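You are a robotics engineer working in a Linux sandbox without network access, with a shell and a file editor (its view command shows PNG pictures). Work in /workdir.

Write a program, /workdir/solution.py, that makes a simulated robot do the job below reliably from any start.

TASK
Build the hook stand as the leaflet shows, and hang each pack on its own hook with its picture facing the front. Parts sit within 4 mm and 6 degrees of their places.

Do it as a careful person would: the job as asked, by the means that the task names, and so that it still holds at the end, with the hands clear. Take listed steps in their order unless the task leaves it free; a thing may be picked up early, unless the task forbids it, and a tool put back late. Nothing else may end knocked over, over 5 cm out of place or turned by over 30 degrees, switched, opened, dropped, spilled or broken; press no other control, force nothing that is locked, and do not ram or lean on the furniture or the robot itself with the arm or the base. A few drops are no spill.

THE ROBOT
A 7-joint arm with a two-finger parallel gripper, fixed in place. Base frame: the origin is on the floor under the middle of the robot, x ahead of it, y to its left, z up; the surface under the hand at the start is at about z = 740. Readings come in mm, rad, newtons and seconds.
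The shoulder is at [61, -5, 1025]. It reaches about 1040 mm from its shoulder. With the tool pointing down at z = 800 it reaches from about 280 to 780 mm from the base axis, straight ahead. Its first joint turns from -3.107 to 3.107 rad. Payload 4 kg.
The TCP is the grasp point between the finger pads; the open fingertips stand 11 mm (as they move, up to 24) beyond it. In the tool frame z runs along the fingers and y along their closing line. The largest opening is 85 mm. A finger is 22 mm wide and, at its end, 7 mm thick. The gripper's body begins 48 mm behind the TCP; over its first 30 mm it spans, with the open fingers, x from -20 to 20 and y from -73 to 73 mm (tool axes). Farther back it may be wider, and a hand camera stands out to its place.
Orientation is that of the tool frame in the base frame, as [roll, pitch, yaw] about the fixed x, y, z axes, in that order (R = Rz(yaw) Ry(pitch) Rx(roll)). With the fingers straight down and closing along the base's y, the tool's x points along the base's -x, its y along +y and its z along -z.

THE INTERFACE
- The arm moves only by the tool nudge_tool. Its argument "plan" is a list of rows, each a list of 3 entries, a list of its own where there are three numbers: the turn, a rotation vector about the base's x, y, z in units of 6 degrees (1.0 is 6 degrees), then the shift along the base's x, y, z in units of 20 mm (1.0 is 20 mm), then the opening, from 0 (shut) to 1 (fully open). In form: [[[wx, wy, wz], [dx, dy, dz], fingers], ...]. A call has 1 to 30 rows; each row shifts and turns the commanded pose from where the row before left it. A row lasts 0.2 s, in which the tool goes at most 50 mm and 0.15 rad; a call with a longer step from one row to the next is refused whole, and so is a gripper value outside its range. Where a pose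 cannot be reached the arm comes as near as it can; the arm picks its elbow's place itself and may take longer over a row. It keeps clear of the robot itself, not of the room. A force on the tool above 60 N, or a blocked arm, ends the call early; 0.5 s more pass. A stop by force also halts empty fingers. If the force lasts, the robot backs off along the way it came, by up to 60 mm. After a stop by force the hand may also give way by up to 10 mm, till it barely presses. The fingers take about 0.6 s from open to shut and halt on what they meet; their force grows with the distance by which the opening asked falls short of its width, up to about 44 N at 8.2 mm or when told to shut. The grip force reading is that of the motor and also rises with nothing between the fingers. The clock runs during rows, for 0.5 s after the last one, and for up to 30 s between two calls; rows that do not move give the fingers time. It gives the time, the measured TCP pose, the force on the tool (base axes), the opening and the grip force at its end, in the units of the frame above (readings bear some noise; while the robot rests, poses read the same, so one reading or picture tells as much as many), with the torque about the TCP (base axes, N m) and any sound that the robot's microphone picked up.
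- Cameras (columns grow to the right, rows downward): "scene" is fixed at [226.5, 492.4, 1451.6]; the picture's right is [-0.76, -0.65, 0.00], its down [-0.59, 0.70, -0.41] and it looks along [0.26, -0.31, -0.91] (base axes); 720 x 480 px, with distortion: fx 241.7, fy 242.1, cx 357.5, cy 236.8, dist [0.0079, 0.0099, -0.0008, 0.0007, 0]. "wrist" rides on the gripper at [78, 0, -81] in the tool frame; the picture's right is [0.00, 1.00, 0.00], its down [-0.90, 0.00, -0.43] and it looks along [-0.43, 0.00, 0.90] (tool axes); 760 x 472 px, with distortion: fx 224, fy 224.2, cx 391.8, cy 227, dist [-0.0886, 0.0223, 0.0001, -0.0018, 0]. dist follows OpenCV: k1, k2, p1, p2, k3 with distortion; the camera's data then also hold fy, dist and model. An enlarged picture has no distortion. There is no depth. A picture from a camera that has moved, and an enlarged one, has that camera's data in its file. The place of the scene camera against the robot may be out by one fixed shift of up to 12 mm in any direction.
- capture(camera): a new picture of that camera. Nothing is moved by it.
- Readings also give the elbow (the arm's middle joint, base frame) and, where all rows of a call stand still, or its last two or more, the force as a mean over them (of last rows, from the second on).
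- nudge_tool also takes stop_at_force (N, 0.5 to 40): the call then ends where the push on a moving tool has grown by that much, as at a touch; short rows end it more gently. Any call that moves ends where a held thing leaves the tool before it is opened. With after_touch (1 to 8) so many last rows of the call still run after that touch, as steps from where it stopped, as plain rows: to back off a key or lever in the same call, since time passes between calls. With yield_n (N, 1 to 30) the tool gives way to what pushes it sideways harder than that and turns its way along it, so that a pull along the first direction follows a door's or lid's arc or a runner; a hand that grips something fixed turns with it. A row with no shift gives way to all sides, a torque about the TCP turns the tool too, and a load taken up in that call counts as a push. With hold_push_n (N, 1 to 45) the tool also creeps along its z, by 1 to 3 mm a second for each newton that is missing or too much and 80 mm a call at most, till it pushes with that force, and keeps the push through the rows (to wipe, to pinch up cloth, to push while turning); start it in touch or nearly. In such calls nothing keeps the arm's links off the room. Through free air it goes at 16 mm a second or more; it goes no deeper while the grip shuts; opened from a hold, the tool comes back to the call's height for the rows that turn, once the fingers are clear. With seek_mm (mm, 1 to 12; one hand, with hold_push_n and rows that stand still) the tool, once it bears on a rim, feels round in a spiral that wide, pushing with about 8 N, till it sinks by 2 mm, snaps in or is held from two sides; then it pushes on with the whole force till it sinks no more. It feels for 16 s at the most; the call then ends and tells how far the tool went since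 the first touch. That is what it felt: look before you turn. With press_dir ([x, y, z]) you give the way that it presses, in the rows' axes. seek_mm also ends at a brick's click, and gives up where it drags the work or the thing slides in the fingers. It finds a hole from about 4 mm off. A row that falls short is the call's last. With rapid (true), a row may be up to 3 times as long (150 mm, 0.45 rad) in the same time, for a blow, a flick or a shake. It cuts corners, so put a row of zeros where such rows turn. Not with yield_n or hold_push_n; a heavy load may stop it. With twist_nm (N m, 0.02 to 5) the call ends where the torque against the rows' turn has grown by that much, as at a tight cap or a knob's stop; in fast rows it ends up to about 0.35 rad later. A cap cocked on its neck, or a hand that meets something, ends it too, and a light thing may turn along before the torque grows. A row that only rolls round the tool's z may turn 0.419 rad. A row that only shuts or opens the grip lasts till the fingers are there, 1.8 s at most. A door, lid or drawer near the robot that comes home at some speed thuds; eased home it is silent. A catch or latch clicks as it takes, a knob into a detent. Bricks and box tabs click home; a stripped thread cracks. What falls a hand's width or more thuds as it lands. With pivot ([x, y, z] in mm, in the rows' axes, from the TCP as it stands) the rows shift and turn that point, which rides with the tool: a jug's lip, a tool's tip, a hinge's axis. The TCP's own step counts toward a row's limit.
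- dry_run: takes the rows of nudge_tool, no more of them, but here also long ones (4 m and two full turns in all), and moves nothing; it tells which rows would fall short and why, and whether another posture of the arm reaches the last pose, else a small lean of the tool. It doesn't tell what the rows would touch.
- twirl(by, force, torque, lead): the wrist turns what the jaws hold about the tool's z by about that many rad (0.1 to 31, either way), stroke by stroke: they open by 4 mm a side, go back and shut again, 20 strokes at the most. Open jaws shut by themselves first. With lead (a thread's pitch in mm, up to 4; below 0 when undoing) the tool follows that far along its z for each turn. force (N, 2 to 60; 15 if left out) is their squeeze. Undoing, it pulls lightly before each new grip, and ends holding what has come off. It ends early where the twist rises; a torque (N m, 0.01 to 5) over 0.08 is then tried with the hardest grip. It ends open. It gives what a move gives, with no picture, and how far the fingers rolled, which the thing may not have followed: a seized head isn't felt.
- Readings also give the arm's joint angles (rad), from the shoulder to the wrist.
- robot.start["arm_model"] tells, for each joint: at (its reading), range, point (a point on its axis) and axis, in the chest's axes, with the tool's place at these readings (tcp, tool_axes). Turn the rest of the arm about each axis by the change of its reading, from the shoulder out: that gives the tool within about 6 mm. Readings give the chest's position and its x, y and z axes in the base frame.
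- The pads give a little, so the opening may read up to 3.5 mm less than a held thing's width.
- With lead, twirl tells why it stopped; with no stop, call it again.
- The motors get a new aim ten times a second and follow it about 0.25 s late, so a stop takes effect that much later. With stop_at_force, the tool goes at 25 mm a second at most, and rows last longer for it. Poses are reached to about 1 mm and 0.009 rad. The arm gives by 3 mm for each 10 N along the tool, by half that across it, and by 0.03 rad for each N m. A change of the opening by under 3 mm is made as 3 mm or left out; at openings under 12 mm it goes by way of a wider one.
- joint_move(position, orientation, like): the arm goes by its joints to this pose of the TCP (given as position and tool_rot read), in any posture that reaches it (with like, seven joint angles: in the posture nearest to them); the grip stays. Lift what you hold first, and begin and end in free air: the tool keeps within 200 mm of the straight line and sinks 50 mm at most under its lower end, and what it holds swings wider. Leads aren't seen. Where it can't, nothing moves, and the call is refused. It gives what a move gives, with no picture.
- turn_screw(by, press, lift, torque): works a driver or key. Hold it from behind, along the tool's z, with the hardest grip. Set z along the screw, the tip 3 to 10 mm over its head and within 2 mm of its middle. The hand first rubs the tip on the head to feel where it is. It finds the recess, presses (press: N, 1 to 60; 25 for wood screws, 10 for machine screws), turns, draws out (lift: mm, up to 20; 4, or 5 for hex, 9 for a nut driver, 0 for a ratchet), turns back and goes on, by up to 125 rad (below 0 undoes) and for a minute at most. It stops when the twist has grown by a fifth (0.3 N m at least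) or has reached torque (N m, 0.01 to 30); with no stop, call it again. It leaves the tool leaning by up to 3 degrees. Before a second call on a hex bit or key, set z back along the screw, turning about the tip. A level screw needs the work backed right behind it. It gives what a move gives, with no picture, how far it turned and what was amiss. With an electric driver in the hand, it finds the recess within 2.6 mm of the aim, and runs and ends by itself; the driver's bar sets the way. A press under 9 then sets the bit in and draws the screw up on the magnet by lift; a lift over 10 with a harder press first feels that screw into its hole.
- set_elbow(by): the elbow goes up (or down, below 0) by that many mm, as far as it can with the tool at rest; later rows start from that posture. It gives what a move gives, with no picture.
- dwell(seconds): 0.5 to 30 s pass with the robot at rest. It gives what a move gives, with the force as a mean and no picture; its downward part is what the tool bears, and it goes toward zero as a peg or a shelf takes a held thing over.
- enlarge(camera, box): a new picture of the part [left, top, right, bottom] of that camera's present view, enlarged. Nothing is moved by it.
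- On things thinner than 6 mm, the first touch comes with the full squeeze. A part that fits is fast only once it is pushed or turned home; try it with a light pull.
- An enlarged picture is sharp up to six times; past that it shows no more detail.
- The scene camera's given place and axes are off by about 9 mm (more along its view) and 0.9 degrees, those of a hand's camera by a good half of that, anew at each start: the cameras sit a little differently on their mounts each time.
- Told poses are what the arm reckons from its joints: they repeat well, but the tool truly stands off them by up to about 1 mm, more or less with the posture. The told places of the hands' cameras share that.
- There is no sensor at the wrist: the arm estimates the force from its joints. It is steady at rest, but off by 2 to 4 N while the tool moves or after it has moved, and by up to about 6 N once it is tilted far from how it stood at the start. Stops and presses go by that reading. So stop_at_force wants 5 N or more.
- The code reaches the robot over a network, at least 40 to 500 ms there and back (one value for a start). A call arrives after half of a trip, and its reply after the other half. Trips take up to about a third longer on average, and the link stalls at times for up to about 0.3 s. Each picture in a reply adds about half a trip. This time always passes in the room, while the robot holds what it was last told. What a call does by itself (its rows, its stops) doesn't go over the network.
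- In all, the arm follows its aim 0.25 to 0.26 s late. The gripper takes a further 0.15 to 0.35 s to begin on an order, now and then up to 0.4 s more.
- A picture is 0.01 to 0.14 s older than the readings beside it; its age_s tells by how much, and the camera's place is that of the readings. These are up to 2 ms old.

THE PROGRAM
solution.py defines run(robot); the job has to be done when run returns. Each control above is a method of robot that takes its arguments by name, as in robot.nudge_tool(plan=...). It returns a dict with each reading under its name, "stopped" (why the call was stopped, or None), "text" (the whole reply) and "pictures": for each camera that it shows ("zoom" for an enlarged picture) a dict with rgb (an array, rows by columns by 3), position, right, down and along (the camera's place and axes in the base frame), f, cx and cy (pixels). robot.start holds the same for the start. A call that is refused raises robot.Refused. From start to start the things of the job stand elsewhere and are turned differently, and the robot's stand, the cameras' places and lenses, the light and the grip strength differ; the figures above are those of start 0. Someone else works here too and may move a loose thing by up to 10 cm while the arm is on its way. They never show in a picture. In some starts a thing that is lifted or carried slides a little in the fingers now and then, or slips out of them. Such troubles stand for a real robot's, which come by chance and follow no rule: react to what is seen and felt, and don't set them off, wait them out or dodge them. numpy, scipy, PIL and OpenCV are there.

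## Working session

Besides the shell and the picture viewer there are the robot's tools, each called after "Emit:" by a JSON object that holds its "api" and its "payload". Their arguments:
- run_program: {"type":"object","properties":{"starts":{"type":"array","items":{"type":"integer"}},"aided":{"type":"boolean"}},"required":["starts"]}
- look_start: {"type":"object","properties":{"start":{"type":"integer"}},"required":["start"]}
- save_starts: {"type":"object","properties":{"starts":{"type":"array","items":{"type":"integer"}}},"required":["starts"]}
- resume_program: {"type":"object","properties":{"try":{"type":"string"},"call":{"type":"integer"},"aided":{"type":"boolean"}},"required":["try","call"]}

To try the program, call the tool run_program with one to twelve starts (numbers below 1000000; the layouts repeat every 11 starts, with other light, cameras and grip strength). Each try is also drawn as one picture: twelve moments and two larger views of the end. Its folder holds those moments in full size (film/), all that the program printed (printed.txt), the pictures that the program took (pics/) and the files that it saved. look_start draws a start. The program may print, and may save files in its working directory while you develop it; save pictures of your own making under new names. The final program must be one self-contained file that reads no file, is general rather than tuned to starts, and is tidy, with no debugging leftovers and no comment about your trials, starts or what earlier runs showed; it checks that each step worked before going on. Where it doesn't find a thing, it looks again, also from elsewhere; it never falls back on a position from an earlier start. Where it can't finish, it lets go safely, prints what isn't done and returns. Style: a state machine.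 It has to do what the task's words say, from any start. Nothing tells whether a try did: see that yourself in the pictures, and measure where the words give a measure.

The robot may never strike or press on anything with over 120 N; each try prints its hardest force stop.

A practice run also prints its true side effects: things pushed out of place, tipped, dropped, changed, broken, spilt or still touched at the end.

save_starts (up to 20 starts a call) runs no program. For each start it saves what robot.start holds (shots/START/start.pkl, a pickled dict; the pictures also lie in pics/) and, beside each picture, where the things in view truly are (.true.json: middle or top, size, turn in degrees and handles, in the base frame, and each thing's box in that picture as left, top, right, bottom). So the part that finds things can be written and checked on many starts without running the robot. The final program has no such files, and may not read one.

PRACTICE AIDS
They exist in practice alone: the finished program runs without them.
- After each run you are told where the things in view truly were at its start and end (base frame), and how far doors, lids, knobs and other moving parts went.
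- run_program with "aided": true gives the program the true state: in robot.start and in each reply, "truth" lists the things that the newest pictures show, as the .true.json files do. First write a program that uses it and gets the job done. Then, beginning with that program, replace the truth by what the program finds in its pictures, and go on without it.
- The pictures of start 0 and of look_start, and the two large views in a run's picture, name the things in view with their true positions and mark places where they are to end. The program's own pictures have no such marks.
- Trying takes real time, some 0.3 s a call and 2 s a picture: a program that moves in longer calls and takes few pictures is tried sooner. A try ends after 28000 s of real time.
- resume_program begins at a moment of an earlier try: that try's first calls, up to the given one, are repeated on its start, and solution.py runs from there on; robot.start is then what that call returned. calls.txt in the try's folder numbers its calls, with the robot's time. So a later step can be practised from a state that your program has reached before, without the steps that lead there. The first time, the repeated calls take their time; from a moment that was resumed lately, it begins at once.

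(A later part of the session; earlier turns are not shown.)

```bash
cd /workdir && cat src/c_arm.py src/d_vision.py
```

```text
# ------------------------------------------------------------------------------- arm

SHOULDER = np.array([60.0, 0.0, 1025.0])
UPPER_ARM, FOREARM, WRIST_TO_TCP = 420.8, 314.3, 309.5
FULL_STRETCH, WRIST_BEND = 727.0, 1.97
POINT_DOWN = turn(Y_AXIS, 180)


def bearing(point):
    """Direction of a point from the arm's first axis, in degrees."""
    return math.degrees(math.atan2(point[1] - SHOULDER[1], point[0] - SHOULDER[0]))


def radius_of(point):
    return math.hypot(point[0] - SHOULDER[0], point[1] - SHOULDER[1])


def around(direction, radius, z):
    """The pose at this bearing and radius from the first axis, x pointing outward."""
    return shift(*SHOULDER[:2]) @ turn(Z_AXIS, direction) @ shift(radius, 0, z)


def posture(tool):
    """Joint angles with the elbow up, and how far the wrist is from the shoulder."""
    wrist = tool[:3, 3] - WRIST_TO_TCP * tool[:3, 2] - SHOULDER
    stretch = np.linalg.norm(wrist)
    cosine = (stretch ** 2 - UPPER_ARM ** 2 - FOREARM ** 2) / (2 * UPPER_ARM * FOREARM)
    q1 = math.atan2(wrist[1], wrist[0])
    q4 = math.acos(np.clip(cosine, -1, 1))
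    q2 = math.acos(wrist[2] / stretch) - math.atan2(
        FOREARM * math.sin(q4), UPPER_ARM + FOREARM * math.cos(q4))
    hand = (twist([0, 0, 0, 0, -q2 - q4, 0]) @ twist([0, 0, 0, 0, 0, -q1]) @ tool)[:3, :3]
    q5 = -math.atan2(hand[1, 2], hand[0, 2])
    q6 = math.acos(np.clip(hand[2, 2], -1, 1))
    q7 = math.atan2(hand[2, 1], hand[2, 0])
    return np.array([q1, q2, 0.0, q4, q5, q6, q7]), stretch


def tool_at(q):
    """The inverse of posture."""
    arm = twist([*SHOULDER, 0, 0, q[0]]) @ twist([0, 0, 0, 0, q[1], 0]) @ shift(z=UPPER_ARM)
    arm = arm @ twist([0, 0, 0, 0, q[3], 0]) @ shift(z=FOREARM) @ twist([0, 0, 0, 0, 0, -q[4]])
    return arm @ twist([0, 0, 0, 0, q[5], 0]) @ twist([0, 0, WRIST_TO_TCP, 0, 0, math.pi - q[6]])


def ease(tool):
    """How far a pose is inside the arm's limits, in mm or in half degrees."""
    q, stretch = posture(tool)
    spare = min(2.45 - q[3], 2.3 - abs(q[4]), q[5] - 0.3, WRIST_BEND - q[5], 2.92 - abs(q[6]))
    return min(FULL_STRETCH - stretch, 2 * math.degrees(spare))


class Arm:
    """Moves the tool through poses and keeps track of the commanded pose."""

    def __init__(self, robot):
        self.robot = robot
        self.read(robot.start)
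        self.aim = self.pose.copy()
        self.opening = min(self.width, FULL_OPENING)

    def read(self, reply):
        self.pose = shift(*reply["position"])
        self.pose[:3, :3] = Rotation.from_euler("xyz", reply["tool_rot"]).as_matrix()
        self.width = reply["grip_width"]
        self.squeeze = reply["finger_force"]
        self.force = np.array(reply["force"])
        self.joints = np.array(reply["joint angles"])

    @property
    def hand(self):
        return hand_at(self.pose, min(self.width, FULL_OPENING))

    @property
    def swivel(self):
        """How far (rad) the joints are from the posture with the elbow up."""
        return np.abs(self.joints - posture(self.pose)[0]).max()

    def _row(self, a, b):
        return [(rotation_between(a, b) / math.radians(6)).tolist(),
                ((b[:3, 3] - a[:3, 3]) / 20).tolist(), self.opening / FULL_OPENING]

    def move(self, poses, step=35.0, guard=None, settle=2):
        """Goes through the poses.  Returns False where it was stopped on the way."""
        dense = subdivide([self.aim, *poses], step, min(7.5, step * 0.4))
        dense += [dense[-1]] * settle
        options = {"stop_at_force": guard} if guard else {}
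        for first in range(0, len(dense), 30):
            chunk = [self.aim] + dense[first:first + 30]
            reply = self.robot.nudge_tool(
                plan=[self._row(a, b) for a, b in zip(chunk, chunk[1:])], **options)
            self.read(reply)
            self.aim = chunk[-1]
            distance, angle = gap(self.aim, self.pose)
            if reply["stopped"] or distance > 12 or angle > 4:
                self.aim = self.pose.copy()
                return False
        if not guard:
            self.aim = blend(self.aim, self.pose, 1.0 if distance > 2 or angle > 0.8 else 0.25)
        return True

    def set_opening(self, opening):
        self.opening = float(np.clip(opening, 0, FULL_OPENING))
        self.read(self.robot.nudge_tool(plan=[self._row(self.aim, self.aim)] * 2))

    def raise_elbow(self):
        self.read(self.robot.set_elbow(by=250))
        self.aim = self.pose.copy()

    def unwind(self, tool):
        """Goes by the joints to this pose, with the elbow up."""
        reply = self.robot.joint_move(
            position=tool[:3, 3].tolist(),
            orientation=Rotation.from_matrix(tool[:3, :3]).as_euler("xyz").tolist(),
            like=posture(tool)[0].tolist())
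        self.read(reply)
        self.aim = self.pose.copy()



# ---------------------------------------------------------------------------- vision

# Hue (degrees), saturation and brightness (share of white) of each colour.
COLOURS = {
    "yellow": ((48, 75), (0.55, 1), (0.45, 9)),
    "red": ((-18, 10), (0.38, 1), (0.15, 9)),
    "blue": ((198, 238), (0.45, 1), (0.12, 9)),
    "green": ((100, 150), (0.45, 1), (0.12, 9)),
    "purple": ((248, 292), (0.35, 1), (0.12, 9)),
    "pine": ((31, 52), (0.15, 0.65), (0.62, 9)),
    "wood": ((12, 42), (0.18, 0.8), (0.2, 0.8)),
    "pale": ((-30, 330), (0, 0.17), (0.55, 9)),
    "steel": ((-30, 330), (0, 0.3), (0.2, 9)),
}
MAP_CELL = 3.0


def sample(image, pixels):
    """Values of the image at a two-dimensional array of pixel positions."""
    return cv2.remap(image, pixels.astype(np.float32), None, cv2.INTER_LINEAR,
                     borderMode=cv2.BORDER_REPLICATE)


def white_of(pictures):
    """The colour that white things have under this light."""
    rgb = np.vstack([picture.rgb[::4, ::4].reshape(-1, 3) for picture in pictures])
    rgb = rgb[rgb.max(1) < 252]
    return np.median(rgb[rgb.min(1) >= np.percentile(rgb.min(1), 88)], axis=0)


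class Picture:
    """An undistorted picture from the hand camera; `hand` lists what hides parts of it."""

    def __init__(self, shot, pose, hand):
        self.rgb, self.pose, self.hand = shot["rgb"], pose, hand
        self.focal, self.centre = shot["f"], np.array([shot["cx"], shot["cy"]])
        self.size = np.array(self.rgb.shape[1::-1])
        self._tones, self._masks = {}, {}

    @property
    def eye(self):
        return self.pose[:3, 3]

    def project(self, points):
        seen = carry(inverse(self.pose), points)
        return self.centre + self.focal * seen[..., :2] / np.maximum(seen[..., 2:], 1.0)

    def inside(self, pixels, margin=4):
        return ((pixels > margin) & (pixels < self.size - 1 - margin)).all(-1)

    def tone(self, blur):
        if blur not in self._tones:
            self._tones[blur] = cv2.GaussianBlur(np.sqrt(self.rgb + np.float32(4)), (0, 0), blur)
        return self._tones[blur]

    def mask(self, colour, white):
        if colour not in self._masks:
            self._masks[colour] = self._classify(colour, white)
        return self._masks[colour]

    def _classify(self, colour, white):
        balanced = (self.tone(1) ** 2 - 4) / np.float32(white)
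        hsv = cv2.cvtColor(np.maximum(balanced, 0), cv2.COLOR_RGB2HSV)
        hsv[..., 0] = (hsv[..., 0] + 30) % 360 - 30
        low, high = np.transpose(COLOURS["wood"])
        bench = hsv[((hsv >= low) & (hsv <= high)).all(2)]
        low, high = np.transpose(COLOURS[colour])
        if colour == "pine" and len(bench):  # yellower and lighter than the bench
            low[[0, 2]] = np.median(bench[:, 0]) + 3.5, np.median(bench[:, 2]) * 1.08
        return ((hsv >= low) & (hsv <= high)).all(2).astype(np.float32)

    def unhidden(self, points, bodies):
        """Indices of the points that are in the picture with nothing in front."""
        index = np.flatnonzero(self.inside(self.project(points)))
        for body in [*bodies, *self.hand]:
            index = index[~body.blocks(self.eye, points[index])]
        return index


class Camera:
    """Takes enlarged pictures with the hand camera; `place` is its pose in the tool frame."""

    def __init__(self, robot, arm):
        self.robot, self.arm = robot, arm
        shot = robot.start["pictures"]["wrist"]
        told = shift(*shot["position"])
        axes = np.transpose([shot["right"], shot["down"], shot["along"]])
        told[:3, :3] = Rotation.from_matrix(axes).as_matrix()
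        self.place = inverse(arm.pose) @ told
        self.lens = np.array([[shot["f"], 0, shot["cx"]], [0, shot["fy"], shot["cy"]], [0, 0, 1]])
        self.distortion = np.array(shot["dist"], float)
        self.size = np.array(shot["rgb"].shape[1::-1])

    def _enlarge(self, seen, margin):
        """The enlarged shot round these points of the camera's frame."""
        seen = np.column_stack([seen[:, :2], np.maximum(seen[:, 2], 20)])
        pixels = cv2.projectPoints(seen, np.zeros(3), np.zeros(3), self.lens, self.distortion)[0]
        pixels = np.clip(pixels[:, 0], 0, self.size)
        size = np.clip(np.ptp(pixels, axis=0) + 2 * margin, self.size / 6, self.size)
        corner = np.clip((pixels.min(0) + pixels.max(0) - size) / 2, 0, self.size - size)
        reply = self.robot.enlarge(camera="wrist", box=[int(v) for v in (*corner, *corner + size)])
        self.arm.read(reply)
        return reply["pictures"]["zoom"]

    def close_up(self, points, margin=14):
        shot = self._enlarge(carry(inverse(self.arm.pose @ self.place), points), margin)
        return Picture(shot, self.arm.pose @ self.place, [self.arm.hand])

    def wide(self):
        """A picture of the whole field that the fingers leave free."""
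        return self.close_up(carry(self.arm.pose @ self.place, grid([0], [-105, 9], [100])), 0)

    def fingers(self):
        """A picture of the open fingers, posed in the tool frame."""
        return Picture(self._enlarge(carry(inverse(self.place), PADS.corners), 24), self.place, [])


class Outline:
    """The edges of a body that a picture should show."""

    on_wire = False
    vagueness = 0.15  # how far, in mm, such a line may be seen from where it is
    least_blur = 0.0

    def __init__(self, picture, body, others, limit=400):
        shape = body.shape
        chosen = shape.on_wire == self.on_wire
        points = carry(body.pose, shape.points[chosen])
        index = picture.unhidden(points, [body, *others])
        stride = max(1, math.ceil(len(index) / limit))
        index = index[::stride]
        tangents = shape.tangents[chosen][index] @ body.pose[:3, :3].T
        self.picture, self.points = picture, points[index]
        self.pixels = picture.project(self.points)
        ahead = picture.project(self.points + 0.1 * tangents) - self.pixels
        self.along = unit(ahead)
        self.normals = self.along @ [[0, 1], [-1, 0]]
        self.grain = carry(inverse(picture.pose), self.points)[:, 2] / picture.focal
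        # Each sample counts by its length on view, and a line against the background
        # counts more than one between two faces.
        sight = unit(self.points - picture.eye)
        backed = np.all([body.blocks(picture.eye, self.points + 60 * sight
                                     + side * unit(np.cross(tangents, sight)))
                         for side in (-0.8, 0.8)], axis=0)
        length = np.linalg.norm(ahead, axis=1) * 10 * self.grain * shape.spacing * stride
        self.weights = length * np.where(backed, 0.35, 1.0)

    def _blur(self, millimetres):
        pixels = max(millimetres, self.least_blur) / np.median(self.grain)
        return 2 ** int(np.clip(np.log2(pixels), 0, 3))

    def _contrast(self, look, pixels, way, apart):
        return np.linalg.norm(look(pixels + apart * way) - look(pixels - apart * way), axis=2)

    def support(self, motions, tolerance):
        """For each motion of the body, the length of outline that then lies on edges."""
        blur = self._blur(tolerance * 0.7)
        look = functools.partial(sample, self.picture.tone(blur))
        moved = self.points @ motions[:, :3, :3].transpose(0, 2, 1) + motions[:, None, :3, 3]
        pixels = self.picture.project(moved)
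        across, along = (self._contrast(look, pixels, way, 1.3 * blur)
                         for way in (self.normals, self.along))
        contrast = np.maximum(across - along, 0)
        return (contrast / (contrast + 1.2) * self.picture.inside(pixels)) @ self.weights

    def offsets(self, reach):
        """How far (mm) the likeliest edge lies from each sample, and how clear it is."""
        def look(pixels):
            return sum(sample(tone, pixels + k * self.along) for k in (-3, -1, 1, 3)) / 4

        blur = self._blur(reach / 3)
        tone = self.picture.tone(blur)
        limit = max(2.5 * blur, reach / np.median(self.grain))
        steps = span(limit + 0.5 * blur, blur / 2)
        line = self.pixels + steps[:, None, None] * self.normals
        slope = self._contrast(look, line, self.normals, blur).T
        before, here, after, steps = slope[:, :-2], slope[:, 1:-1], slope[:, 2:], steps[1:-1]
        merit = ((here > before) & (here >= after)) * np.minimum(here, 1.5)
        merit = merit * np.exp(-1.5 * (steps / limit) ** 2)
        best = np.arange(len(merit)), merit.argmax(1)
        bend = np.minimum(before[best] - 2 * here[best] + after[best], -1e-6)
        offset = steps[best[1]] + np.clip(0.25 * (before[best] - after[best]) / bend, -1, 1) * blur
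        return offset * self.grain, np.clip((here[best] - 0.15) / 0.5, 0, 1) * (merit[best] > 0)

    def slopes(self, frame):
        """How the samples move across their edges with a twist of this frame."""
        camera = self.picture.pose
        skew = -((self.pixels - self.picture.centre) * self.normals).sum(1) / self.picture.focal
        push = np.column_stack([self.normals, skew]) @ camera[:3, :3].T @ frame[:3, :3]
        return np.hstack([push, np.cross(carry(inverse(frame), self.points), push)])


class WireOutline(Outline):
    """The wires of a body; they show as streaks that differ from what lies on either side."""

    on_wire = True
    vagueness = 0.35
    least_blur = 1.0

    def _contrast(self, look, pixels, way, apart):
        middle, aside = look(pixels), way * np.maximum(3 / self.grain, 2 * apart)[:, None]
        return np.minimum(*(np.linalg.norm(look(pixels + side * aside) - middle, axis=2)
                            for side in (-1, 1)))


def outlines(body, pictures, others, limit=400):
    sorts = (Outline, WireOutline) if body.shape.on_wire.any() else (Outline,)
    found = [sort(picture, body, others, limit) for picture in pictures for sort in sorts]
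    return [outline for outline in found if len(outline.points) >= 6]


def agreement(body, pictures, others):
    """The share of the body's outline that lies on edges, and the length on view.

    Lines across count as much as lines along, so a long thing cannot slide unnoticed.
    """
    rated = total = 0.0
    for picture in pictures:
        eased = Body(body.shape, body.pose)
        if len(pictures) > 1:  # far-apart views disagree by a millimetre or two
            refine(eased, shift(*body.middle), np.array([2, 2, 2, 0, 0, 0.01]), [picture],
                   others, (3, 2))
        found, sought = np.eye(2), 2 * np.eye(2)
        for outline in outlines(eased, [picture], others, 800):
            offset, clarity = outline.offsets(4 * outline.vagueness + 2 * np.median(outline.grain))
            scatter = np.hypot(2 * outline.vagueness, 0.9 * outline.grain)
            hit = clarity * np.exp(-0.5 * (offset / scatter) ** 2)
            found = found + (outline.normals.T * outline.weights * hit) @ outline.normals
            sought = sought + (outline.normals.T * outline.weights) @ outline.normals
        length = np.trace(sought) - 4
        rated += length * math.sqrt(np.linalg.det(found) / np.linalg.det(sought))
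        total += length
    return rated / max(total, 1.0), total


def refine(body, frame, freedom, pictures, others, reaches):
    """Draws the body onto the edges by twists of `frame` about as large as `freedom`."""
    prior, total = 1 / (freedom + 1e-6) ** 2, np.zeros(6)
    for reach in reaches:
        rows = [np.zeros((0, 9))]
        for outline in outlines(body, pictures, others):
            offset, clarity = outline.offsets(reach)
            noise = np.hypot(outline.vagueness, 0.5 * outline.grain)
            rows.append(np.column_stack([
                outline.slopes(frame), offset, np.maximum(reach / 3, 2 * noise),
                clarity * outline.weights / (20 * noise ** 2)]))
        rows = np.vstack(rows)
        slopes, (offset, scale, trust), step = rows[:, :6], rows[:, 6:].T, np.zeros(6)
        for softness in (3, 2, 1.5, 1, 1, 1):
            weight = trust / (1 + ((offset - slopes @ step) / (softness * scale)) ** 2) ** 2
            step = np.linalg.solve((slopes.T * weight) @ slopes + np.diag(prior),
                                   (slopes.T * weight) @ offset - prior * total)
        total += step
        body.pose = frame @ twist(step) @ inverse(frame) @ body.pose


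def distinct(twists, support, count, apart):
    """The best supported twists that are no near neighbours of better ones."""
    twists, chosen = twists[np.argsort(-support)], []
    while len(twists) and len(chosen) < count:
        chosen.append(twists[0])
        twists = twists[(np.abs(twists - twists[0]) > apart).any(1)]
    return np.array(chosen)


def locate(body, frame, freedom, pictures, others, rivals=1):
    """Searches round the body's pose for its outline.  Returns the body as found, rated.

    `freedom` gives the shifts (mm) along and the turns (degrees) about the axes of `frame`.
    The search runs from coarse to fine; `rivals` guesses are followed to the end.
    """
    def motions(twists):
        moves = np.tile(np.eye(4), (len(twists), 1, 1))
        moves[:, :3, :3] = Rotation.from_rotvec(twists[:, 3:]).as_matrix()
        moves[:, :3, 3] = twists[:, :3]
        return frame @ moves @ inverse(frame)

    freedom = np.array([*freedom[:3], *np.radians(freedom[3:])])
    lever = np.linalg.norm(carry(body.pose, body.shape.points) - frame[:3, 3], axis=1).max()
    scales = np.array([1, 1, 1, *[1.5 / lever] * 3])
    step = 0.8
    while np.prod([len(span(f, step * s)) for f, s in zip(freedom, scales)]) > 2500:
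        step *= 1.15
    twists = grid(*[span(f, step * s) for f, s in zip(freedom, scales)])
    views = outlines(body, pictures, others, 160)
    while True:
        moves = motions(twists)
        support = sum((view.support(moves, step) for view in views), np.zeros(len(twists)))
        support *= 1 - 0.03 * ((twists / (freedom + 1e-6)) ** 2).sum(1)
        if step <= 1.2:
            break
        step /= 2
        nearby = grid(*[[-step * s, 0, step * s] if f > step * s else [0]
                        for f, s in zip(freedom, scales)])
        best = distinct(twists, support, max(4, 2500 // len(nearby)), 2.5 * step * scales)
        twists = np.unique((best[:, None] + nearby).reshape(-1, 6).round(6), axis=0)
    guesses = [Body(body.shape, move @ body.pose)
               for move in motions(distinct(twists, support, rivals, 2 * scales))]
    for guess in guesses:
        refine(guess, frame, freedom, pictures, others, (1.5, 1.0, 0.7, 0.5))
        guess.rating, guess.on_view = agreement(guess, pictures, others)
    return max(guesses, key=lambda guess: guess.rating)


class TopView:
    """A map of the bench, made by laying the pictures onto level planes."""

    def __init__(self, pictures, white):
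        self.pictures, self.white = pictures, white
        eyes = np.array([picture.eye[:2] for picture in pictures])
        self.origin = eyes.min(0) - 400
        xs, ys = (np.arange(a, b, MAP_CELL) for a, b in zip(self.origin, eyes.max(0) + 400))
        self.cells = np.dstack(np.meshgrid(xs, ys))

    def level(self, z):
        return np.dstack([self.cells, np.full(self.cells.shape[:2], z)])

    def share(self, colour, z):
        """For each cell at this height, the share of its views that show the colour."""
        hits = views = 0.0
        for picture in self.pictures:
            pixels = picture.project(self.level(z))
            seen = picture.inside(pixels, 0)
            hits = hits + seen * sample(picture.mask(colour, self.white), pixels)
            views = views + seen
        return np.float32(hits / np.maximum(views, 1))

    def look_up(self, layer, points):
        return sample(layer, (points[None, :, :2] - self.origin) / MAP_CELL)[0]

    def patches(self, colour, z, length, width, count):
        """Poses of the best matches for a level rectangle of this colour."""
        share = self.share(colour, z)
        offsets = span(math.hypot(length, width) / 2 + 18, MAP_CELL)
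        x, y = np.meshgrid(offsets, offsets)
        angles = np.arange(0, 180, min(15, 600 / length))
        matches = []
        for angle in np.radians(angles):
            beyond = np.maximum(np.abs(x * np.cos(angle) + y * np.sin(angle)) - length / 2,
                                np.abs(y * np.cos(angle) - x * np.sin(angle)) - width / 2)
            core, rim = beyond <= 0, (beyond > 3) & (beyond < 15)
            matches.append(cv2.filter2D(share, -1, np.float32(core / core.sum() - rim / rim.sum())))
        best, turned = np.max(matches, 0), np.argmax(matches, 0)
        poses = []
        while len(poses) < count and best.max() > 0.12:
            cell = np.unravel_index(best.argmax(), best.shape)
            poses.append(shift(*self.cells[cell], z) @ turn(Z_AXIS, angles[turned[cell]]))
            best[np.linalg.norm(self.cells - self.cells[cell], axis=2) < 0.6 * length] = 0
        return poses
```

```bash
cd /workdir && cat src/d_wseek.py src/e_parts.py
```

```text
# ---------------------------------------------------------------------- fallen things

SCAN_CELLS = 15  # cells of the search grid in a shape's radius


def difference(now, then):
    """How much each pixel differs, from 0 to 1, from an earlier picture from the same place."""
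    pixels = np.dstack(np.meshgrid(*map(np.arange, now.size)))
    rays = np.dstack([(pixels - now.centre) / now.focal, np.ones(pixels.shape[:2])])
    rays = rays @ now.pose[:3, :3].T
    ground = now.eye + rays * (TABLE_Z - now.eye[2]) / rays[..., 2:]
    ratio = 2 * np.log(now.tone(1) / sample(then.tone(1), then.project(ground)))
    ratio -= np.median(ratio, axis=(0, 1))
    lighter = ratio.mean(2)
    tinge = np.linalg.norm(ratio - lighter[..., None], axis=2)
    return np.clip(np.max([tinge / 0.12, lighter / 0.25, -lighter / 0.6], axis=0) - 0.6, 0, 1)


def uncovered(picture, bodies):
    """A mask of the pixels that lie off these bodies."""
    mask = np.ones(picture.rgb.shape[:2], np.float32)
    for body in bodies:
        for box in body.shape.boxes:
            corners = np.int32(picture.project(carry(body.pose, grid(*box))))
            cv2.fillConvexPoly(mask, cv2.convexHull(corners), 0)
        for pixel in np.int32(picture.project(carry(body.pose, body.shape.points))).tolist():
            cv2.circle(mask, pixel, 4, 0, -1)
    return mask


class Changes:
    """Where the bench no longer looks as it did."""

    def __init__(self, view, earlier):
        self.view = view
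        self.masks = [difference(*pair) for pair in zip(view.pictures, earlier.pictures)]

    def hull(self, points, masks, spread):
        """How far all pictures agree on their masks at a two-dimensional array of points."""
        least, views = 1.0, 0
        for picture, mask in zip(self.view.pictures, masks):
            pixels = picture.project(points)
            seen = picture.inside(pixels)
            values = sample(cv2.dilate(mask, np.ones((2 * spread + 1,) * 2)), pixels)
            least, views = np.minimum(least, np.where(seen, values, 1)), views + seen
        return np.float32(least * (views / len(masks)) ** 2)

    def spots(self, colour, known, apart):
        """Yields the places where something of this colour has appeared, the clearest first."""
        cells, heights = self.view.cells, TABLE_Z + np.array([8, 20, 35, 60, 100, 150])
        masks = [mask * picture.mask(colour, self.view.white) * uncovered(picture, known)
                 for picture, mask in zip(self.view.pictures, self.masks)]
        layers = [cv2.GaussianBlur(self.hull(self.view.level(z), masks, 1), (0, 0), 12 / MAP_CELL)
                  for z in heights]
        best, layer = np.max(layers, 0), np.argmax(layers, 0)
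        while best.max() > 0.02:
            cell = np.unravel_index(best.argmax(), best.shape)
            yield np.array([*cells[cell], heights[layer[cell]]])
            best[np.linalg.norm(cells - cells[cell], axis=2) < apart] = 0


def edge_tensors(picture, others, points, blur):
    """For each point a matrix M: t M t tells how well a line along t there lies on edges.

    The edges of known bodies are left out.
    """
    grain = np.linalg.norm(points.mean((0, 1)) - picture.eye) / picture.focal
    tone = picture.tone(1 if grain > 0.35 else 2)
    across, down = (np.gradient(tone, axis=axis) / grain for axis in (1, 0))
    field = np.dstack([(across ** 2 - down ** 2).sum(2), 2 * (across * down).sum(2)])
    field = np.float32(field / ((across ** 2 + down ** 2).sum(2, keepdims=True) + 0.25))
    for outline in [line for body in others for line in outlines(body, [picture], others, 2000)]:
        for pixel in np.int32(outline.pixels).tolist():
            cv2.circle(field, pixel, round((3.5 if outline.on_wire else 2.2) / grain), 0, -1)
    pixels = picture.project(points)
    field = sample(cv2.GaussianBlur(field, (0, 0), blur / grain), pixels)
    square, skew = np.moveaxis(field * picture.inside(pixels)[..., None], 2, 0)
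    slant = (pixels - picture.centre) / picture.focal
    to_picture = picture.pose[:3, :2].T - slant[..., None] * picture.pose[:3, 2]
    flat = np.stack([-square, -skew, -skew, square], 2).reshape(*square.shape, 2, 2)
    return np.swapaxes(to_picture, 2, 3) @ flat @ to_picture


def attitudes(shape):
    """Rotations that point the shape's long side every way and roll it about that side."""
    long_side_first = np.roll(np.eye(3), np.ptp(shape.corners, axis=0).argmax(), axis=1)
    angles = [(roll, pitch, yaw) for roll, pitch in grid(np.arange(0, 360, 22.5), span(90, 10))
              for yaw in np.arange(0, 360, 360 / max(1, round(36 * math.cos(math.radians(pitch)))))]
    return Rotation.from_euler("xyz", angles, degrees=True).as_matrix() @ long_side_first


def scan(shape, spot, pictures, others, changes):
    """Yields bodies in any attitude near the spot whose edges lie on new edges, the best first."""
    cell, reach = shape.radius / SCAN_CELLS, SCAN_CELLS
    floor = max(spot[2] - 2 * shape.radius, TABLE_Z - 2 * cell)
    zs = np.arange(floor, spot[2] + 2 * shape.radius, cell)
    xs, ys = (value + cell * span(2 * reach, 1) for value in spot[:2])
    points = grid(zs, ys, xs)[:, ::-1].reshape(-1, len(xs), 3)
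    tensors = sum(edge_tensors(picture, others, points, 0.8 * cell) for picture in pictures)
    tensors = (tensors + 0.1 * np.eye(3)).reshape(-1, 9).T
    tensors = np.float32(tensors * changes.hull(points, changes.masks, round(cell / 2)).ravel(),
                         order="C")
    chosen = np.linspace(0, len(shape.points) - 1, 96).astype(int)
    local, axes = shape.points[chosen] - shape.middle, np.abs(shape.tangents[chosen]).argmax(1)
    sights, rated = unit(np.array([spot - picture.eye for picture in pictures])), []
    for rotation in attitudes(shape):
        lines = np.float32(np.einsum("ik,jk->kij", rotation, rotation).reshape(3, 9)) @ tensors
        lines = lines.reshape(3, len(zs), len(ys), len(xs))
        offsets = np.round(local @ rotation.T / cell).astype(int)
        middle = np.array([reach, reach, 2 - offsets[:, 2].min()])
        layers = len(zs) - reach - middle[2]
        if layers > 0:
            total = sum(lines[axis, z:z + layers, y:y + 2 * reach + 1, x:x + 2 * reach + 1]
                        for axis, (x, y, z) in zip(axes.tolist(), (offsets + middle).tolist()))
            x, y, z = middle + np.unravel_index(total.argmax(), total.shape)[::-1]
            pose = shift(xs[x], ys[y], zs[z])
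            pose[:3, :3] = rotation
            on_view = (1 - (sights @ rotation) ** 2).sum(0)[axes].sum()
            rated.append((total.max() / math.sqrt(on_view), pose @ shift(*-shape.middle)))
    given = []
    for _, pose in sorted(rated, key=lambda entry: -entry[0]):
        body = Body(shape, pose)
        if all(np.linalg.norm(body.corners - other, axis=1).max() > 4 * cell for other in given):
            given.append(body.corners)
            yield body


# ----------------------------------------------------------------------------- parts

# The tool's pose in the part's frame, the width held, the opening asked, the lean and a cost.
Grasp = collections.namedtuple("Grasp", "pose width ask lean cost")


def grasps(width, ask, points, spins, leans, depths, side=np.eye(4)):
    """Grasps from the part's top or another side, the fingertips `depth` beyond each point."""
    found = []
    for (i, point), spin, lean, (j, depth) in itertools.product(
            enumerate(points), spins, leans, enumerate(depths)):
        pose = shift(*point) @ side @ turn(Z_AXIS, spin) @ turn(Y_AXIS, lean) @ POINT_DOWN
        found.append(Grasp(pose @ shift(z=depth - fingertip(width)), width, ask, lean,
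                           30 * i + 15 * j + abs(lean) + 0.3 * max(lean, 0)))
    return found


def either_way(*angles):
    return [sign * angle for angle in angles for sign in (-1, 1)]


# How an upright thing shows from above: as a level rectangle of its colour round `middle`.
# It is tried at these turns, and may be off by so much (mm and degrees).
Patch = collections.namedtuple("Patch", "middle length width turns shift turn")


@dataclasses.dataclass(eq=False)
class Kind:
    """What all things of one sort share."""

    shape: Shape
    patch: Patch = None
    paint: np.ndarray = ()  # points that show the thing's colour
    grasps: list = ()
    spare_grasps: list = ()  # for a part that has fallen over
    rests: list = ()  # the attitudes in which it may be set down, the best first
    twins: list = (np.eye(4),)  # turns that leave it the same
    lift: float = 20.0  # how far it is lifted to come free
    way_in: list = ()  # shifts from its place that lead it there
    press: float = 0.0  # how far past its place it is sent
    guard: float = 14.0  # the force (N) at which that move is given up
    pivot: tuple = (0, 0, 0)  # where it is borne
    play: tuple = ()  # how far it may sit off a seat, as shifts and turns about the pivot


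UPRIGHT, HALF_TURN, QUARTERS = np.eye(4), turn(Z_AXIS, 180), (0, 90, 180, 270)
FOOT_KIND = Kind(
    FOOT, Patch((0, -36, 10), 201, 29, (0, 180), 15, 4), grid(span(95, 10), [-48, -24], [10]),
    [grasp for x in (-115, 115)
     for grasp in grasps(24, 0, [(x, 35, 26)], QUARTERS, span(20, 10), [6])])
BLOCK_KIND = Kind(
    BLOCK, Patch((0, 0, 15), 265, 65, (0, 180), 15, 5), grid(span(125, 10), [-25], [8]))
LEAFLET_KIND = Kind(
    LEAFLET, Patch((0, 20, 5), 420, 30, (0, 180), 25, 4), grid(span(200, 10), [2], [4]))
POST_KIND = Kind(
    POST, grasps=grasps(15, 0, [(0, 0, 57)], QUARTERS, span(60, 10), (14, -1)),
    spare_grasps=grasps(15, 0, [(0, 0, 50), (0, 0, 25)], QUARTERS,
                        either_way(35, 45, 55, 70, 90), (4, 0, -4)),
    rests=[turn(Y_AXIS, 90)],
    twins=[turn(Z_AXIS, spin) @ turn(X_AXIS, end) for end in (0, 180) for spin in QUARTERS],
    lift=40, way_in=[(0, 0, 42), (0, 0, 0)], press=3.0, pivot=(0, 0, -60), play=(3, 3, 4, 2, 2, 2))
BAR_KIND = Kind(
    BAR, Patch((0, 0, 22), 254, 10, [0], 8, 4), grid(span(120, 6), [0], [15]),
    grasps(8, 0, [(x, 0, 12) for x in (0, 25, -25)], (0, 180), span(30, 10), (9, 4)),
    grasps(8, 0, [(x, 0, 12) for x in (0, 36, -36)], (0, 180),
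           either_way(35, 45, 55, 125, 135, 145), [3])
    + [grasp for side in (-90, 90) for grasp in grasps(
        24.2, 0, [(36, 0, 13.1), (-36, 0, 13.1)], (0, 180), either_way(35, 45, 55), (2, -1),
        turn(X_AXIS, side))],
    rests=[UPRIGHT, turn(Y_AXIS, 90)], twins=[UPRIGHT, HALF_TURN],
    way_in=[(0, 0, 31), (0, 0, 0)], press=3.0, play=(5, 5, 5, 1.5, 1.5, 1.5))
BETWEEN_HOOKS = grasps(8, 8, [(x, 0, 20) for x in (36, -36)], (0, 180), span(30, 10), [4])
HOOK_KIND = Kind(
    HOOK, grasps=grasps(13.6, 0, [(0, 0, -9)], (0, 180), span(40, 10), (10, 5)),
    spare_grasps=grasps(13.6, 0, [(0, 0, -9)], (0, 180), either_way(*range(0, 121, 15)), (4, -1))
    + grasps(26, 0, [(0, 0, -12)], (90, 270), np.arange(-180, 180, 15), (4, -2)),
    rests=[turn(X_AXIS, 5), turn(Y_AXIS, 90), turn(Y_AXIS, -90), turn(X_AXIS, -90)], lift=40,
    way_in=[(0, -3, 38), (0, -3, 23.5), (0, -0.2, 23.5), (0, -0.2, 0)], press=2.0,
    play=(5, 4, 0.5, 5, 1, 2))
PACK_KIND = Kind(
    PACK, Patch((0, 0, 75), 46, 22, (0, 45, 90, 135), 20, 24), grid([-19, 19], [0], [80, 89, 99]),
    grasps(46, 43, [(0, 0, 62)], (90, 270), span(50, 10), (6, -5)),
    grasps(46, 43, [(0, 0, 55), (0, 0, 30)], (90, 270), either_way(35, 45, 55, 70, 90), (6, 0))
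    + grasps(21.8, 19, [(0, 0, 50), (0, 0, 30)], (0, 180), either_way(35, 45, 55, 70, 90), (6, -5)),
    rests=[UPRIGHT, turn(X_AXIS, -90), turn(X_AXIS, 90), turn(Y_AXIS, 90), turn(Y_AXIS, -90)],
    way_in=[(0, -53, 6), (0, -30, 6), (0, -20, 4.5), (0, 0, 4), (0, 0, 0.5)], guard=8,
    pivot=(0, 0, 94), play=(5, 10, 2, 4, 3, 6))

# Places as the leaflet shows them, and where the block holds its parts.
SOCKETS = [shift(x, 35, 87) for x in (-115, 115)]
BAR_PLACE = shift(0, 35, 142)
NOTCHES = [shift(x, 0, 24) for x in (-72, 0, 72)]
ON_HOOK = shift(0, -33.5, -118.5)
# The joints have play: a hook hangs a little low, and more so once the stand bears a pack.
EMPTY_SAG, LOADED_SAG = shift(0, 0, -2.0), shift(0, -2.5, -4.2)
CARD_CHROMA = np.array([0.17, 0.03, -0.2])
PACK_COLOURS = ["blue", "green", "purple"]
BLOCK_HOLES = [shift(x, 0, 83) for x in (-64, -112)]
BLOCK_RAIL = [shift(x, 17, 48) for x in (-12.5, 45.5, 103.5)]


class Thing(Body):
    """Something on the bench; its pose is None while it is not found.

    holder: the thing that it stands in or hangs on.  slot: which of its kind's places it is for.
    home: it has been seen to sit there as it should.  last_rest: where it was before it was lost.
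    """

    def __init__(self, name, kind, colour="steel", slot=None):
        super().__init__(kind.shape, None)
        self.name, self.kind, self.colour, self.slot = name, kind, colour, slot
        self.holder, self.home, self.last_rest = None, False, None
        self.facing_known = kind is not PACK_KIND
        self.tries = 0

    @property
    def pivot(self):
        return self.pose @ shift(*self.kind.pivot)

    def lose(self):
        self.pose, self.holder, self.home = None, None, False
        self.facing_known = self.kind is not PACK_KIND


class Bench:
    """All that is known about the things on the bench."""

    def __init__(self):
        self.foot = Thing("foot", FOOT_KIND, "yellow")
        self.block = Thing("hook block", BLOCK_KIND, "pine")
        self.posts = [Thing(f"post {i + 1}", POST_KIND) for i in range(2)]
        self.bar = Thing("crossbar", BAR_KIND, "red", 0)
        self.hooks = [Thing(f"hook {i + 1}", HOOK_KIND) for i in range(3)]
        self.packs = [Thing(f"{colour} pack", PACK_KIND, colour, slot)
                      for slot, colour in enumerate(PACK_COLOURS)]
        self.steps = [self.posts, [self.bar], self.hooks, self.packs]
        self.parts = [part for step in self.steps for part in step]
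        self.leaflets = []
        self.white = None

    def bodies(self, *but):
        return [thing for thing in (self.foot, self.block, *self.parts, *self.leaflets)
                if thing.pose is not None and thing not in but]

    def fitted(self, kind):
        return {part.slot: part for part in self.parts if part.kind is kind and part.home}

    def move(self, thing, pose):
        """Gives a thing a new pose; what it holds goes with it."""
        for part in self.parts:
            if part.holder is thing:
                part.pose = pose @ inverse(thing.pose) @ part.pose
        thing.pose = pose

    def free_slots(self, part):
        """The places that this part could go to now."""
        ready = {POST_KIND: [0, 1], BAR_KIND: [0] * (len(self.fitted(POST_KIND)) == 2),
                 HOOK_KIND: [0, 1, 2] * len(self.fitted(BAR_KIND)),
                 PACK_KIND: [slot for slot in self.fitted(HOOK_KIND) if slot == part.slot]}
        taken = [other.slot for other in self.parts
                 if other is not part and other.kind is part.kind and other.holder is self.foot]
        return [slot for slot in ready[part.kind] if slot not in taken]

    def drawn_place(self, kind, slot):
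        """The place in the leaflet, in the foot's frame."""
        if kind is POST_KIND:
            return SOCKETS[slot]
        if kind is BAR_KIND:
            return BAR_PLACE
        return BAR_PLACE @ NOTCHES[slot] @ (ON_HOOK if kind is PACK_KIND else UPRIGHT)

    def place(self, kind, slot):
        """Where the part has to go."""
        drawn = self.foot.pose @ self.drawn_place(kind, slot)
        if kind is not PACK_KIND:
            return drawn
        loaded = any(pack.holder for pack in self.packs)
        return drawn @ (LOADED_SAG if loaded else EMPTY_SAG)

    def sits_well(self, part, slack=1.0):
        """Whether the part is borne at its place, and level."""
        place = self.place(part.kind, part.slot)
        turned = np.degrees(place[:3, :3].T @ rotation_between(place, part.pose))
        allowed = np.array((6, 1.2, 1.2) if part.kind is BAR_KIND else (8, 6, 6))
        return part.distance_to(place) < 4 * slack and (np.abs(turned) < slack * allowed).all()

    def settle(self, part, pose):
        """Takes note of a part that was lost; it may have fallen into a place of the stand."""
        for slot, twin in itertools.product(self.free_slots(part), part.kind.twins):
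            part.pose, place = pose @ twin, self.place(part.kind, slot)
            if part.distance_to(place) < 35 and part.lowest > TABLE_Z + 8:
                if gap(part.pose, place)[1] < 20 and part.borne_by(place):
                    part.slot, part.holder = slot, self.foot
                    part.home = self.sits_well(part)
                    return
        part.pose = pose

    def way_out(self, part):
        """The part's poses from clear of its holder down to where it is."""
        if part.holder is self.foot:
            return [part.pose @ offset for offset in part.kind.way_in[:-1]] + [part.pose]
        return [shift(z=40 if part.holder else 20) @ part.pose, part.pose]


def tint(thing, body, pictures, others, white):
    """The share of the thing's painted points that show its colour with it at this pose."""
    points, values = carry(body.pose, thing.kind.paint), [np.zeros(0)]
    for picture in pictures:
        index = picture.unhidden(points, others)
        if len(index):
            mask = picture.mask(thing.colour, white)
            values.append(sample(mask, picture.project(points[index])[None])[0])
    values = np.concatenate(values)
    return values.mean() if len(values) else 0.0


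def sightings(thing, view, others):
    """Yields each likely place of the thing on the bench top."""
    for rest in thing.kind.rests:
        for patch in view.patches(thing.colour, TABLE_Z + rest.height, rest.length, rest.width, 6):
            guesses = [Body(thing.shape, patch @ turn(Z_AXIS, angle) @ rest.pose)
                       for angle in rest.turns]
            found = max((locate(guess, patch, rest.freedom, view.pictures, others)
                         for guess in guesses), key=lambda body: body.rating)
            if (found.rating > 0.5 and all(found.clearance(other) > -3 for other in others)
                    and tint(thing, found, view.pictures, others, view.white) > 0.5):
                yield found


def search(thing, view, others):
    """The best sighting of the whole thing, or None."""
    best = None
    for found in sightings(thing, view, others):
        whole = any(picture.inside(picture.project(found.corners), -10).all()
                    for picture in view.pictures)
        if whole and (best is None or found.rating > best.rating):
            best = found
            if best.rating > 0.72:
                break
    return best


def search_leaflets(view, others):
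    """The leaflets that face the robot; the hand has to keep clear of them."""
    leaflets, wood = [], view.share("wood", TABLE_Z)
    found = sightings(Thing("leaflet", LEAFLET_KIND, "pale"), view, others)
    for sheet in sorted(found, key=lambda body: -body.rating):
        before = carry(sheet.pose, grid(span(200, 10), [-12], [0]))
        if (sheet.rating > 0.6 and sheet.pose[:3, 1] @ (sheet.middle - SHOULDER) > 0
                and view.look_up(wood, before).mean() > 0.4
                and all(sheet.clearance(other) > 0 for other in leaflets)):
            leaflets.append(sheet)
    return leaflets


def faces_front(pack, picture, others, white):
    """Whether the pack's -y face is the one with the picture; None where that is unclear.

    The picture is printed on the pack's own colour, while the back is plain card.
    """
    def chroma(points):
        logs = np.log(sample(picture.tone(1), picture.project(points)[None])[0] ** 2 / white)
        return logs - logs.mean(1, keepdims=True) - CARD_CHROMA

    slant = pack.pose[:3, 1] @ unit(picture.eye - pack.middle)
    face = carry(pack.pose, grid(span(18, 3), [math.copysign(11, slant)], np.arange(36, 69, 2)))
    face = face[picture.unhidden(face, [pack, *others])]
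    tab = carry(pack.pose, grid([-19, 19], [0], np.arange(78, 101, 2)))
    tab = tab[picture.unhidden(tab, others)]
    if abs(slant) < 0.3 or len(face) < 80 or len(tab) < 5:
        return None
    own = np.median(chroma(tab), axis=0)
    coloured = np.percentile(chroma(face) @ own / (own @ own), 85)
    return None if 0.27 < coloured < 0.36 else bool((coloured > 0.3) == (slant < 0))
```

```bash
cd /workdir && cat src/f_planner.py
```

```text
# -------------------------------------------------------------------------- planning

BACK_OFF = 70.0
CLEAR_HEIGHT = TABLE_Z + 195
# Leans of the hand (degrees) for which there is room at the stand.
EASY_LEAN = {POST_KIND: 30, BAR_KIND: 30, HOOK_KIND: 40, PACK_KIND: 0}
# A way to move a part: which twin of it is taken and by which grasp, where it goes (to a slot
# of the stand, or else to a pose on the bench), and the openings to take and to leave it with.
Plan = collections.namedtuple("Plan", "twin grasp slot spot take leave")
# What the hand is like on a journey: its opening, and a held body in the tool's frame.
Cargo = collections.namedtuple("Cargo", "opening load")


def moving_bodies(tool, cargo):
    hand = hand_at(tool, cargo.opening)
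    return [hand, Body(cargo.load.shape, tool @ cargo.load.pose)] if cargo.load else [hand]


def room(movers, obstacles, enough=12.0):
    """The least gap between the moving bodies and the obstacles."""
    least = enough
    for mover in movers:
        lowest = mover.lowest
        least = min(least, lowest - TABLE_Z + 3)
        for obstacle in obstacles:
            if obstacle.highest > lowest - least:
                least = mover.clearance(obstacle, least)
            if least < 0:
                return least
    return least


def is_clear(path, cargo, obstacles, needed):
    return all(ease(tool) > -3 and room(moving_bodies(tool, cargo), obstacles, needed) >= needed
               for tool in [path[0], *subdivide(path, 16, 6)])


def within_reach(tool, by_leaning):
    """The pose drawn toward the robot, or leaned outward, until the arm reaches it."""
    for _ in range(60):
        joints, stretch = posture(tool)
        if stretch < FULL_STRETCH - 4 and joints[5] < WRIST_BEND - 0.04:
            break
        here = shift(*tool[:3, 3]) @ turn(Z_AXIS, bearing(tool[:3, 3]))
        tool = here @ (turn(Y_AXIS, -1) if by_leaning else shift(-4)) @ inverse(here) @ tool
    return tool


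def shortfall(tool, cargo, height):
    return height - min(body.lowest for body in moving_bodies(tool, cargo))


def hoist(tool, cargo, obstacles, height, needed):
    """A free path from this pose up to where the hand and its load are above `height`."""
    for slant, by_leaning in itertools.product((0, -0.4, 0.3), (False, True)):
        path = [tool]
        while len(path) < 16 and shortfall(path[-1], cargo, height) > 0.5:
            rise = min(25, shortfall(path[-1], cargo, height))
            outward = turn(Z_AXIS, bearing(path[-1][:3, 3]))[:2, 0]
            path.append(within_reach(shift(*slant * rise * outward, rise) @ path[-1], by_leaning))
        if is_clear(path, cargo, obstacles, needed):
            return path
    return None


def crossing(start, end, cargo, obstacles, height, needed):
    """A free path between two raised poses that keeps every joint within its range."""
    first, last = posture(start)[0], posture(end)[0]
    distance, _ = gap(start, end)
    count = math.ceil(max(distance / 35, np.abs(last - first).max() / 0.13, 1))
    for inward in (0, 70, 150):
        path = [start]
        for share in np.arange(1, count) / count:
            tool = tool_at(first + share * (last - first))
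            outward = turn(Z_AXIS, bearing(tool[:3, 3]))[:2, 0]
            tool = shift(*-inward * math.sin(math.pi * share) * outward,
                         max(0, shortfall(tool, cargo, height))) @ tool
            path.append(within_reach(tool, False))
        if is_clear(path + [end], cargo, obstacles, needed):
            return path + [end]
    return None


def route(start, end, cargo, obstacles):
    """Three paths, up, across and down, that lead from one pose to another; or None."""
    height = CLEAR_HEIGHT
    needed = min(room(moving_bodies(tool, cargo), obstacles, 9) for tool in (start, end)) - 1.5
    up, down = (hoist(tool, cargo, obstacles, height, needed) for tool in (start, end))
    across = up and down and crossing(up[-1], down[-1], cargo, obstacles, height, needed)
    return (up, across, down[::-1]) if across else None


def reach_margin(way, grasp):
    """How far inside its limits the arm stays when it takes a part along this way."""
    seat = way[-1] @ grasp.pose
    if seat[2, 2] > -0.45:
        return -math.inf
    return min(ease(seat), ease(way[0] @ grasp.pose), ease(seat @ shift(z=-BACK_OFF)))


def reach_cost(way, grasp):
    margin = reach_margin(way, grasp)
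    return 2 * max(0.0, 25 - margin) if margin > 0 else math.inf


def finger_room(part, way, grasp, obstacles):
    """The opening with which the hand can take or leave the part there, and the gap it has."""
    seat, seated = way[-1] @ grasp.pose, Body(part.shape, way[-1])
    shut = [hand_at(pose @ grasp.pose, grasp.width + 2)
            for pose in [way[0], *subdivide(way, 12, 6)]]
    least, best = room(shut, obstacles, 6), (0.0, -math.inf)
    if shut[-1].lowest < TABLE_Z + 2 or least < 1.5:
        return best
    for spare in (22, 14, 8):
        opened = [hand_at(seat @ shift(z=-back), grasp.width + spare)
                  for back in np.linspace(0, BACK_OFF, 5)]
        free = min(least, room(opened, obstacles, 6), opened[0].clearance(seated, 6) + 1.5)
        if free > best[1] + 1:
            best = grasp.width + spare, free
        if free > least - 1:
            break
    return best


class Planner:
    """Chooses grasps that suit both where a part is and where it has to go."""

    def __init__(self, bench):
        self.bench = bench

    def way_in(self, part, slot, spot):
        """The poses that lead the part to a slot of the stand, or to a spot on the bench."""
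        if slot is None:
            return [shift(z=25) @ spot, spot]
        place = self.bench.place(part.kind, slot)
        return [place @ offset for offset in part.kind.way_in]

    def goals(self, part):
        return [(slot, None) for slot in self.bench.free_slots(part)]

    def holds(self, part, held):
        """Yields the ways to hold the part, as (cost, twin, grasp, way out)."""
        for twin in part.kind.twins:
            if held:
                yield 0, twin, held._replace(pose=inverse(twin) @ held.pose), None
                continue
            way_out = [pose @ twin for pose in self.bench.way_out(part)]
            for grasp in part.kind.grasps:
                cost = grasp.cost + reach_cost(way_out, grasp)
                if cost < math.inf:
                    yield cost, twin, grasp, way_out

    def choose(self, part, goals, held=None, first_fit=False):
        """The best plan for one of the goals, or None.  `held` is a grasp already taken."""
        obstacles = self.bench.bodies(part)
        loose = [body for body in obstacles if getattr(body, "holder", None) is None
                 and body is not self.bench.foot]
        holds, ways = list(self.holds(part, held)), [self.way_in(part, *goal) for goal in goals]
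        options = sorted((hold[0] + reach_cost(way, hold[2]), index, number)
                         for index, hold in enumerate(holds) for number, way in enumerate(ways))
        best, lowest, takes = None, math.inf, {}
        for cost, index, number in options[:500]:
            if cost >= lowest or (best and first_fit):
                break
            _, twin, grasp, way_out = holds[index]
            if index not in takes:
                takes[index] = (0, 6) if held else finger_room(part, way_out, grasp, obstacles)
            take, spare = takes[index]
            if spare < 1.5:
                continue
            leave, free = finger_room(part, ways[number], grasp, obstacles)
            cost += 5 * (6 - spare) + 5 * (6 - free)
            if free < 1.5 or cost >= lowest:
                continue
            ends = [ways[number][0]] + ([] if held else [way_out[0]])
            cargo = Cargo(grasp.width, Body(part.shape, inverse(grasp.pose)))
            if (room([Body(part.shape, pose) for pose in ways[number]], loose) > 2
                    and all(hoist(end @ grasp.pose, cargo, obstacles, CLEAR_HEIGHT, 1.5)
                            for end in ends)):
                best, lowest = Plan(twin, grasp, *goals[number], take, leave), cost
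        return best

    def free_spots(self, part, rest, view):
        """Goals on bare stretches of the bench, with the part lying in this way."""
        obstacles, wood = self.bench.bodies(part), view.share("wood", TABLE_Z)
        near = bearing(self.bench.foot.middle)
        spots = sorted(grid(span(45, 5), np.arange(380, 681, 30)),
                       key=lambda spot: abs(spot[0]) * 3 + abs(spot[1] - 500))
        ground = grid(span(rest.width / 2 + 30, 6), span(rest.length / 2 + 20, 6), [0])
        goals = []
        for offset, radius in spots:
            patch = around(near + offset, radius, TABLE_Z + rest.height)
            body = Body(part.shape, patch @ turn(Z_AXIS, 90) @ rest.pose)
            if (len(goals) < 48 and view.look_up(wood, carry(patch, ground)).min() > 0.3
                    and all(body.clearance(other, 50) >= 50 for other in obstacles)):
                angles = range(0, 360, 30) if rest.length < 100 else (90, 270)
                goals += [(None, patch @ turn(Z_AXIS, angle) @ rest.pose) for angle in angles]
        return goals

    def stopover(self, part, view, held=None):
        """A plan that sets the part down on a free spot from which it can go to its place."""
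        pose, holder = part.pose, part.holder
        for rest in part.kind.rests:
            onward = []
            for goal in self.free_spots(part, rest, view):
                part.pose, part.holder = goal[1], None
                if self.choose(part, self.goals(part), first_fit=True):
                    onward.append(goal)
            part.pose, part.holder = pose, holder
            plan = self.choose(part, onward, held)
            if plan:
                return plan
        return None

    def set_down(self, part, view, held=None):
        """A plan that sets the part down anywhere where there is room."""
        plans = (self.choose(part, self.free_spots(part, rest, view), held)
                 for rest in part.kind.rests)
        return next(filter(None, plans), None)

    def easy_grasps(self, parts):
        """Grasps of these parts that leave room at the stand and, on the block, can be had."""
        kind = parts[0].kind
        easy = [grasp for grasp in kind.grasps if abs(grasp.lean) <= EASY_LEAN[kind]]
        for way in [self.bench.way_out(part) for part in parts if part.holder]:
            ways = [[pose @ twin for pose in way] for twin in kind.twins]
            easy = [grasp for grasp in easy if any(reach_margin(way, grasp) > 3 for way in ways)]
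        return sorted(easy, key=lambda grasp: grasp.cost)

    def reach_test(self):
        """A test of whether the arm reaches all places of a stand on a foot at some pose."""
        places = []
        for step in self.bench.steps[::-1]:
            kind, easy = step[0].kind, self.easy_grasps(step)
            places += [([self.bench.drawn_place(kind, slot) @ offset for offset in kind.way_in], easy)
                       for slot in range(len(step)) if easy]

        def test(foot, margin):
            return all(any(reach_margin([foot @ way[0], foot @ way[-1]], grasp) > margin
                           for grasp in easy) for way, easy in places)
        return test

    def foot_goal(self, obstacles):
        """The nearest free pose of the foot at which the whole stand is well within reach."""
        foot, in_reach = self.bench.foot, self.reach_test()
        moves = sorted(grid(np.arange(6, 121, 6), span(60, 20), span(16, 4)),
                       key=lambda move: move[0] + abs(move[1]) / 20 + 2 * abs(move[2]))
        for margin, (distance, aside, spin) in itertools.product((18, 8), moves):
            back = -distance * turn(Z_AXIS, bearing(foot.middle) + aside)[:3, 0]
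            goal = shift(*back) @ foot.pose @ turn(Z_AXIS, spin)
            if in_reach(goal, margin) and not self.in_the_way(goal, obstacles):
                return goal
        return None

    def in_the_way(self, goal, obstacles):
        """The obstacles that the foot would brush on its way to this pose."""
        foot = self.bench.foot
        sweep = [Body(FOOT, pose) for pose in subdivide([foot.pose, goal], 15, 6)]
        return [other for other in obstacles
                if min(body.clearance(other, 6) for body in sweep) < foot.clearance(other, 6) - 0.5]

    def drag(self, goal):
        """A plan that takes the socket that is farther from its goal there.

        The foot swings about its other socket meanwhile.
        """
        foot = self.bench.foot
        now, then = (carry(pose, [socket[:3, 3] for socket in SOCKETS])
                     for pose in (foot.pose, goal))
        obstacles = self.bench.bodies(foot)
        for end in np.argsort(-np.linalg.norm(then - now, axis=1)):
            along = (then[end] - now[1 - end]) * (2 * end - 1)
            spot = shift(*then[end]) @ turn(Z_AXIS, math.degrees(math.atan2(along[1], along[0])))
            spot = spot @ inverse(SOCKETS[end])
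            for grasp in sorted(FOOT_KIND.grasps, key=lambda grasp: grasp.cost):
                if (grasp.pose[0, 3] > 0) == end and reach_margin([spot, foot.pose], grasp) > 3:
                    (take, spare), (leave, free) = (finger_room(foot, [pose], grasp, obstacles)
                                                    for pose in (foot.pose, spot))
                    if min(spare, free) > 1.5:
                        return Plan(UPRIGHT, grasp, None, spot, take, leave)
        return None

    def straddle(self):
        """A plan that puts the open fingers astride the fitted bar, between two hooks."""
        bar, place = self.bench.bar, self.bench.place(BAR_KIND, 0)
        for grasp in sorted(BETWEEN_HOOKS, key=lambda grasp: grasp.cost + reach_cost([place], grasp)):
            opening, free = finger_room(bar, [place], grasp, self.bench.bodies(bar))
            if free > 1.5 and reach_margin([place], grasp) > 3:
                return Plan(UPRIGHT, grasp, 0, None, opening, opening)
        return None


def viewpoints(body, camera_place, start, obstacles):
    """Poses that give the hand camera a good view of the body, the best first, with the sight."""
    rated, now = [], posture(start)[0]
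    points = carry(body.pose, body.shape.points[::8])
    for roll, lean, aside, farther in itertools.product(
            (180, 135, 225, 90, 270, 50, 310), (-20, 0, 20, 40), (0, -0.5, 0.5), (0, 90)):
        tool = turn(Z_AXIS, bearing(body.middle)) @ turn(Y_AXIS, -lean) @ turn(Z_AXIS, roll)
        tool = tool @ POINT_DOWN
        sight = tool[:3, :3] @ unit(np.array([-0.14, aside, 1]))
        eye = body.middle - (max(200, 2.0 * body.shape.radius) + farther) * sight
        tool[:3, 3] = eye - tool[:3, :3] @ camera_place[:3, 3]
        if ease(tool) > 8 and sight[2] < -0.7:
            cost = (15 * np.abs(posture(tool)[0] - now).max() + farther / 4 + abs(lean) / 4
                    + 10 * abs(aside))
            if body.shape is PACK:
                cost += 200 * max(0, 0.5 - abs(body.pose[:3, 1] @ sight))
            hidden = np.any([other.blocks(eye, points) for other in obstacles
                             if other is not body], axis=0)
            rated.append((cost + 150 * hidden.mean(), tool, sight))
    for _, tool, sight in sorted(rated, key=lambda view: view[0]):
        if room([hand_at(tool, FULL_OPENING)], obstacles, 25) >= 25 and tool[2, 3] > TABLE_Z + 90:
            yield tool, sight
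```

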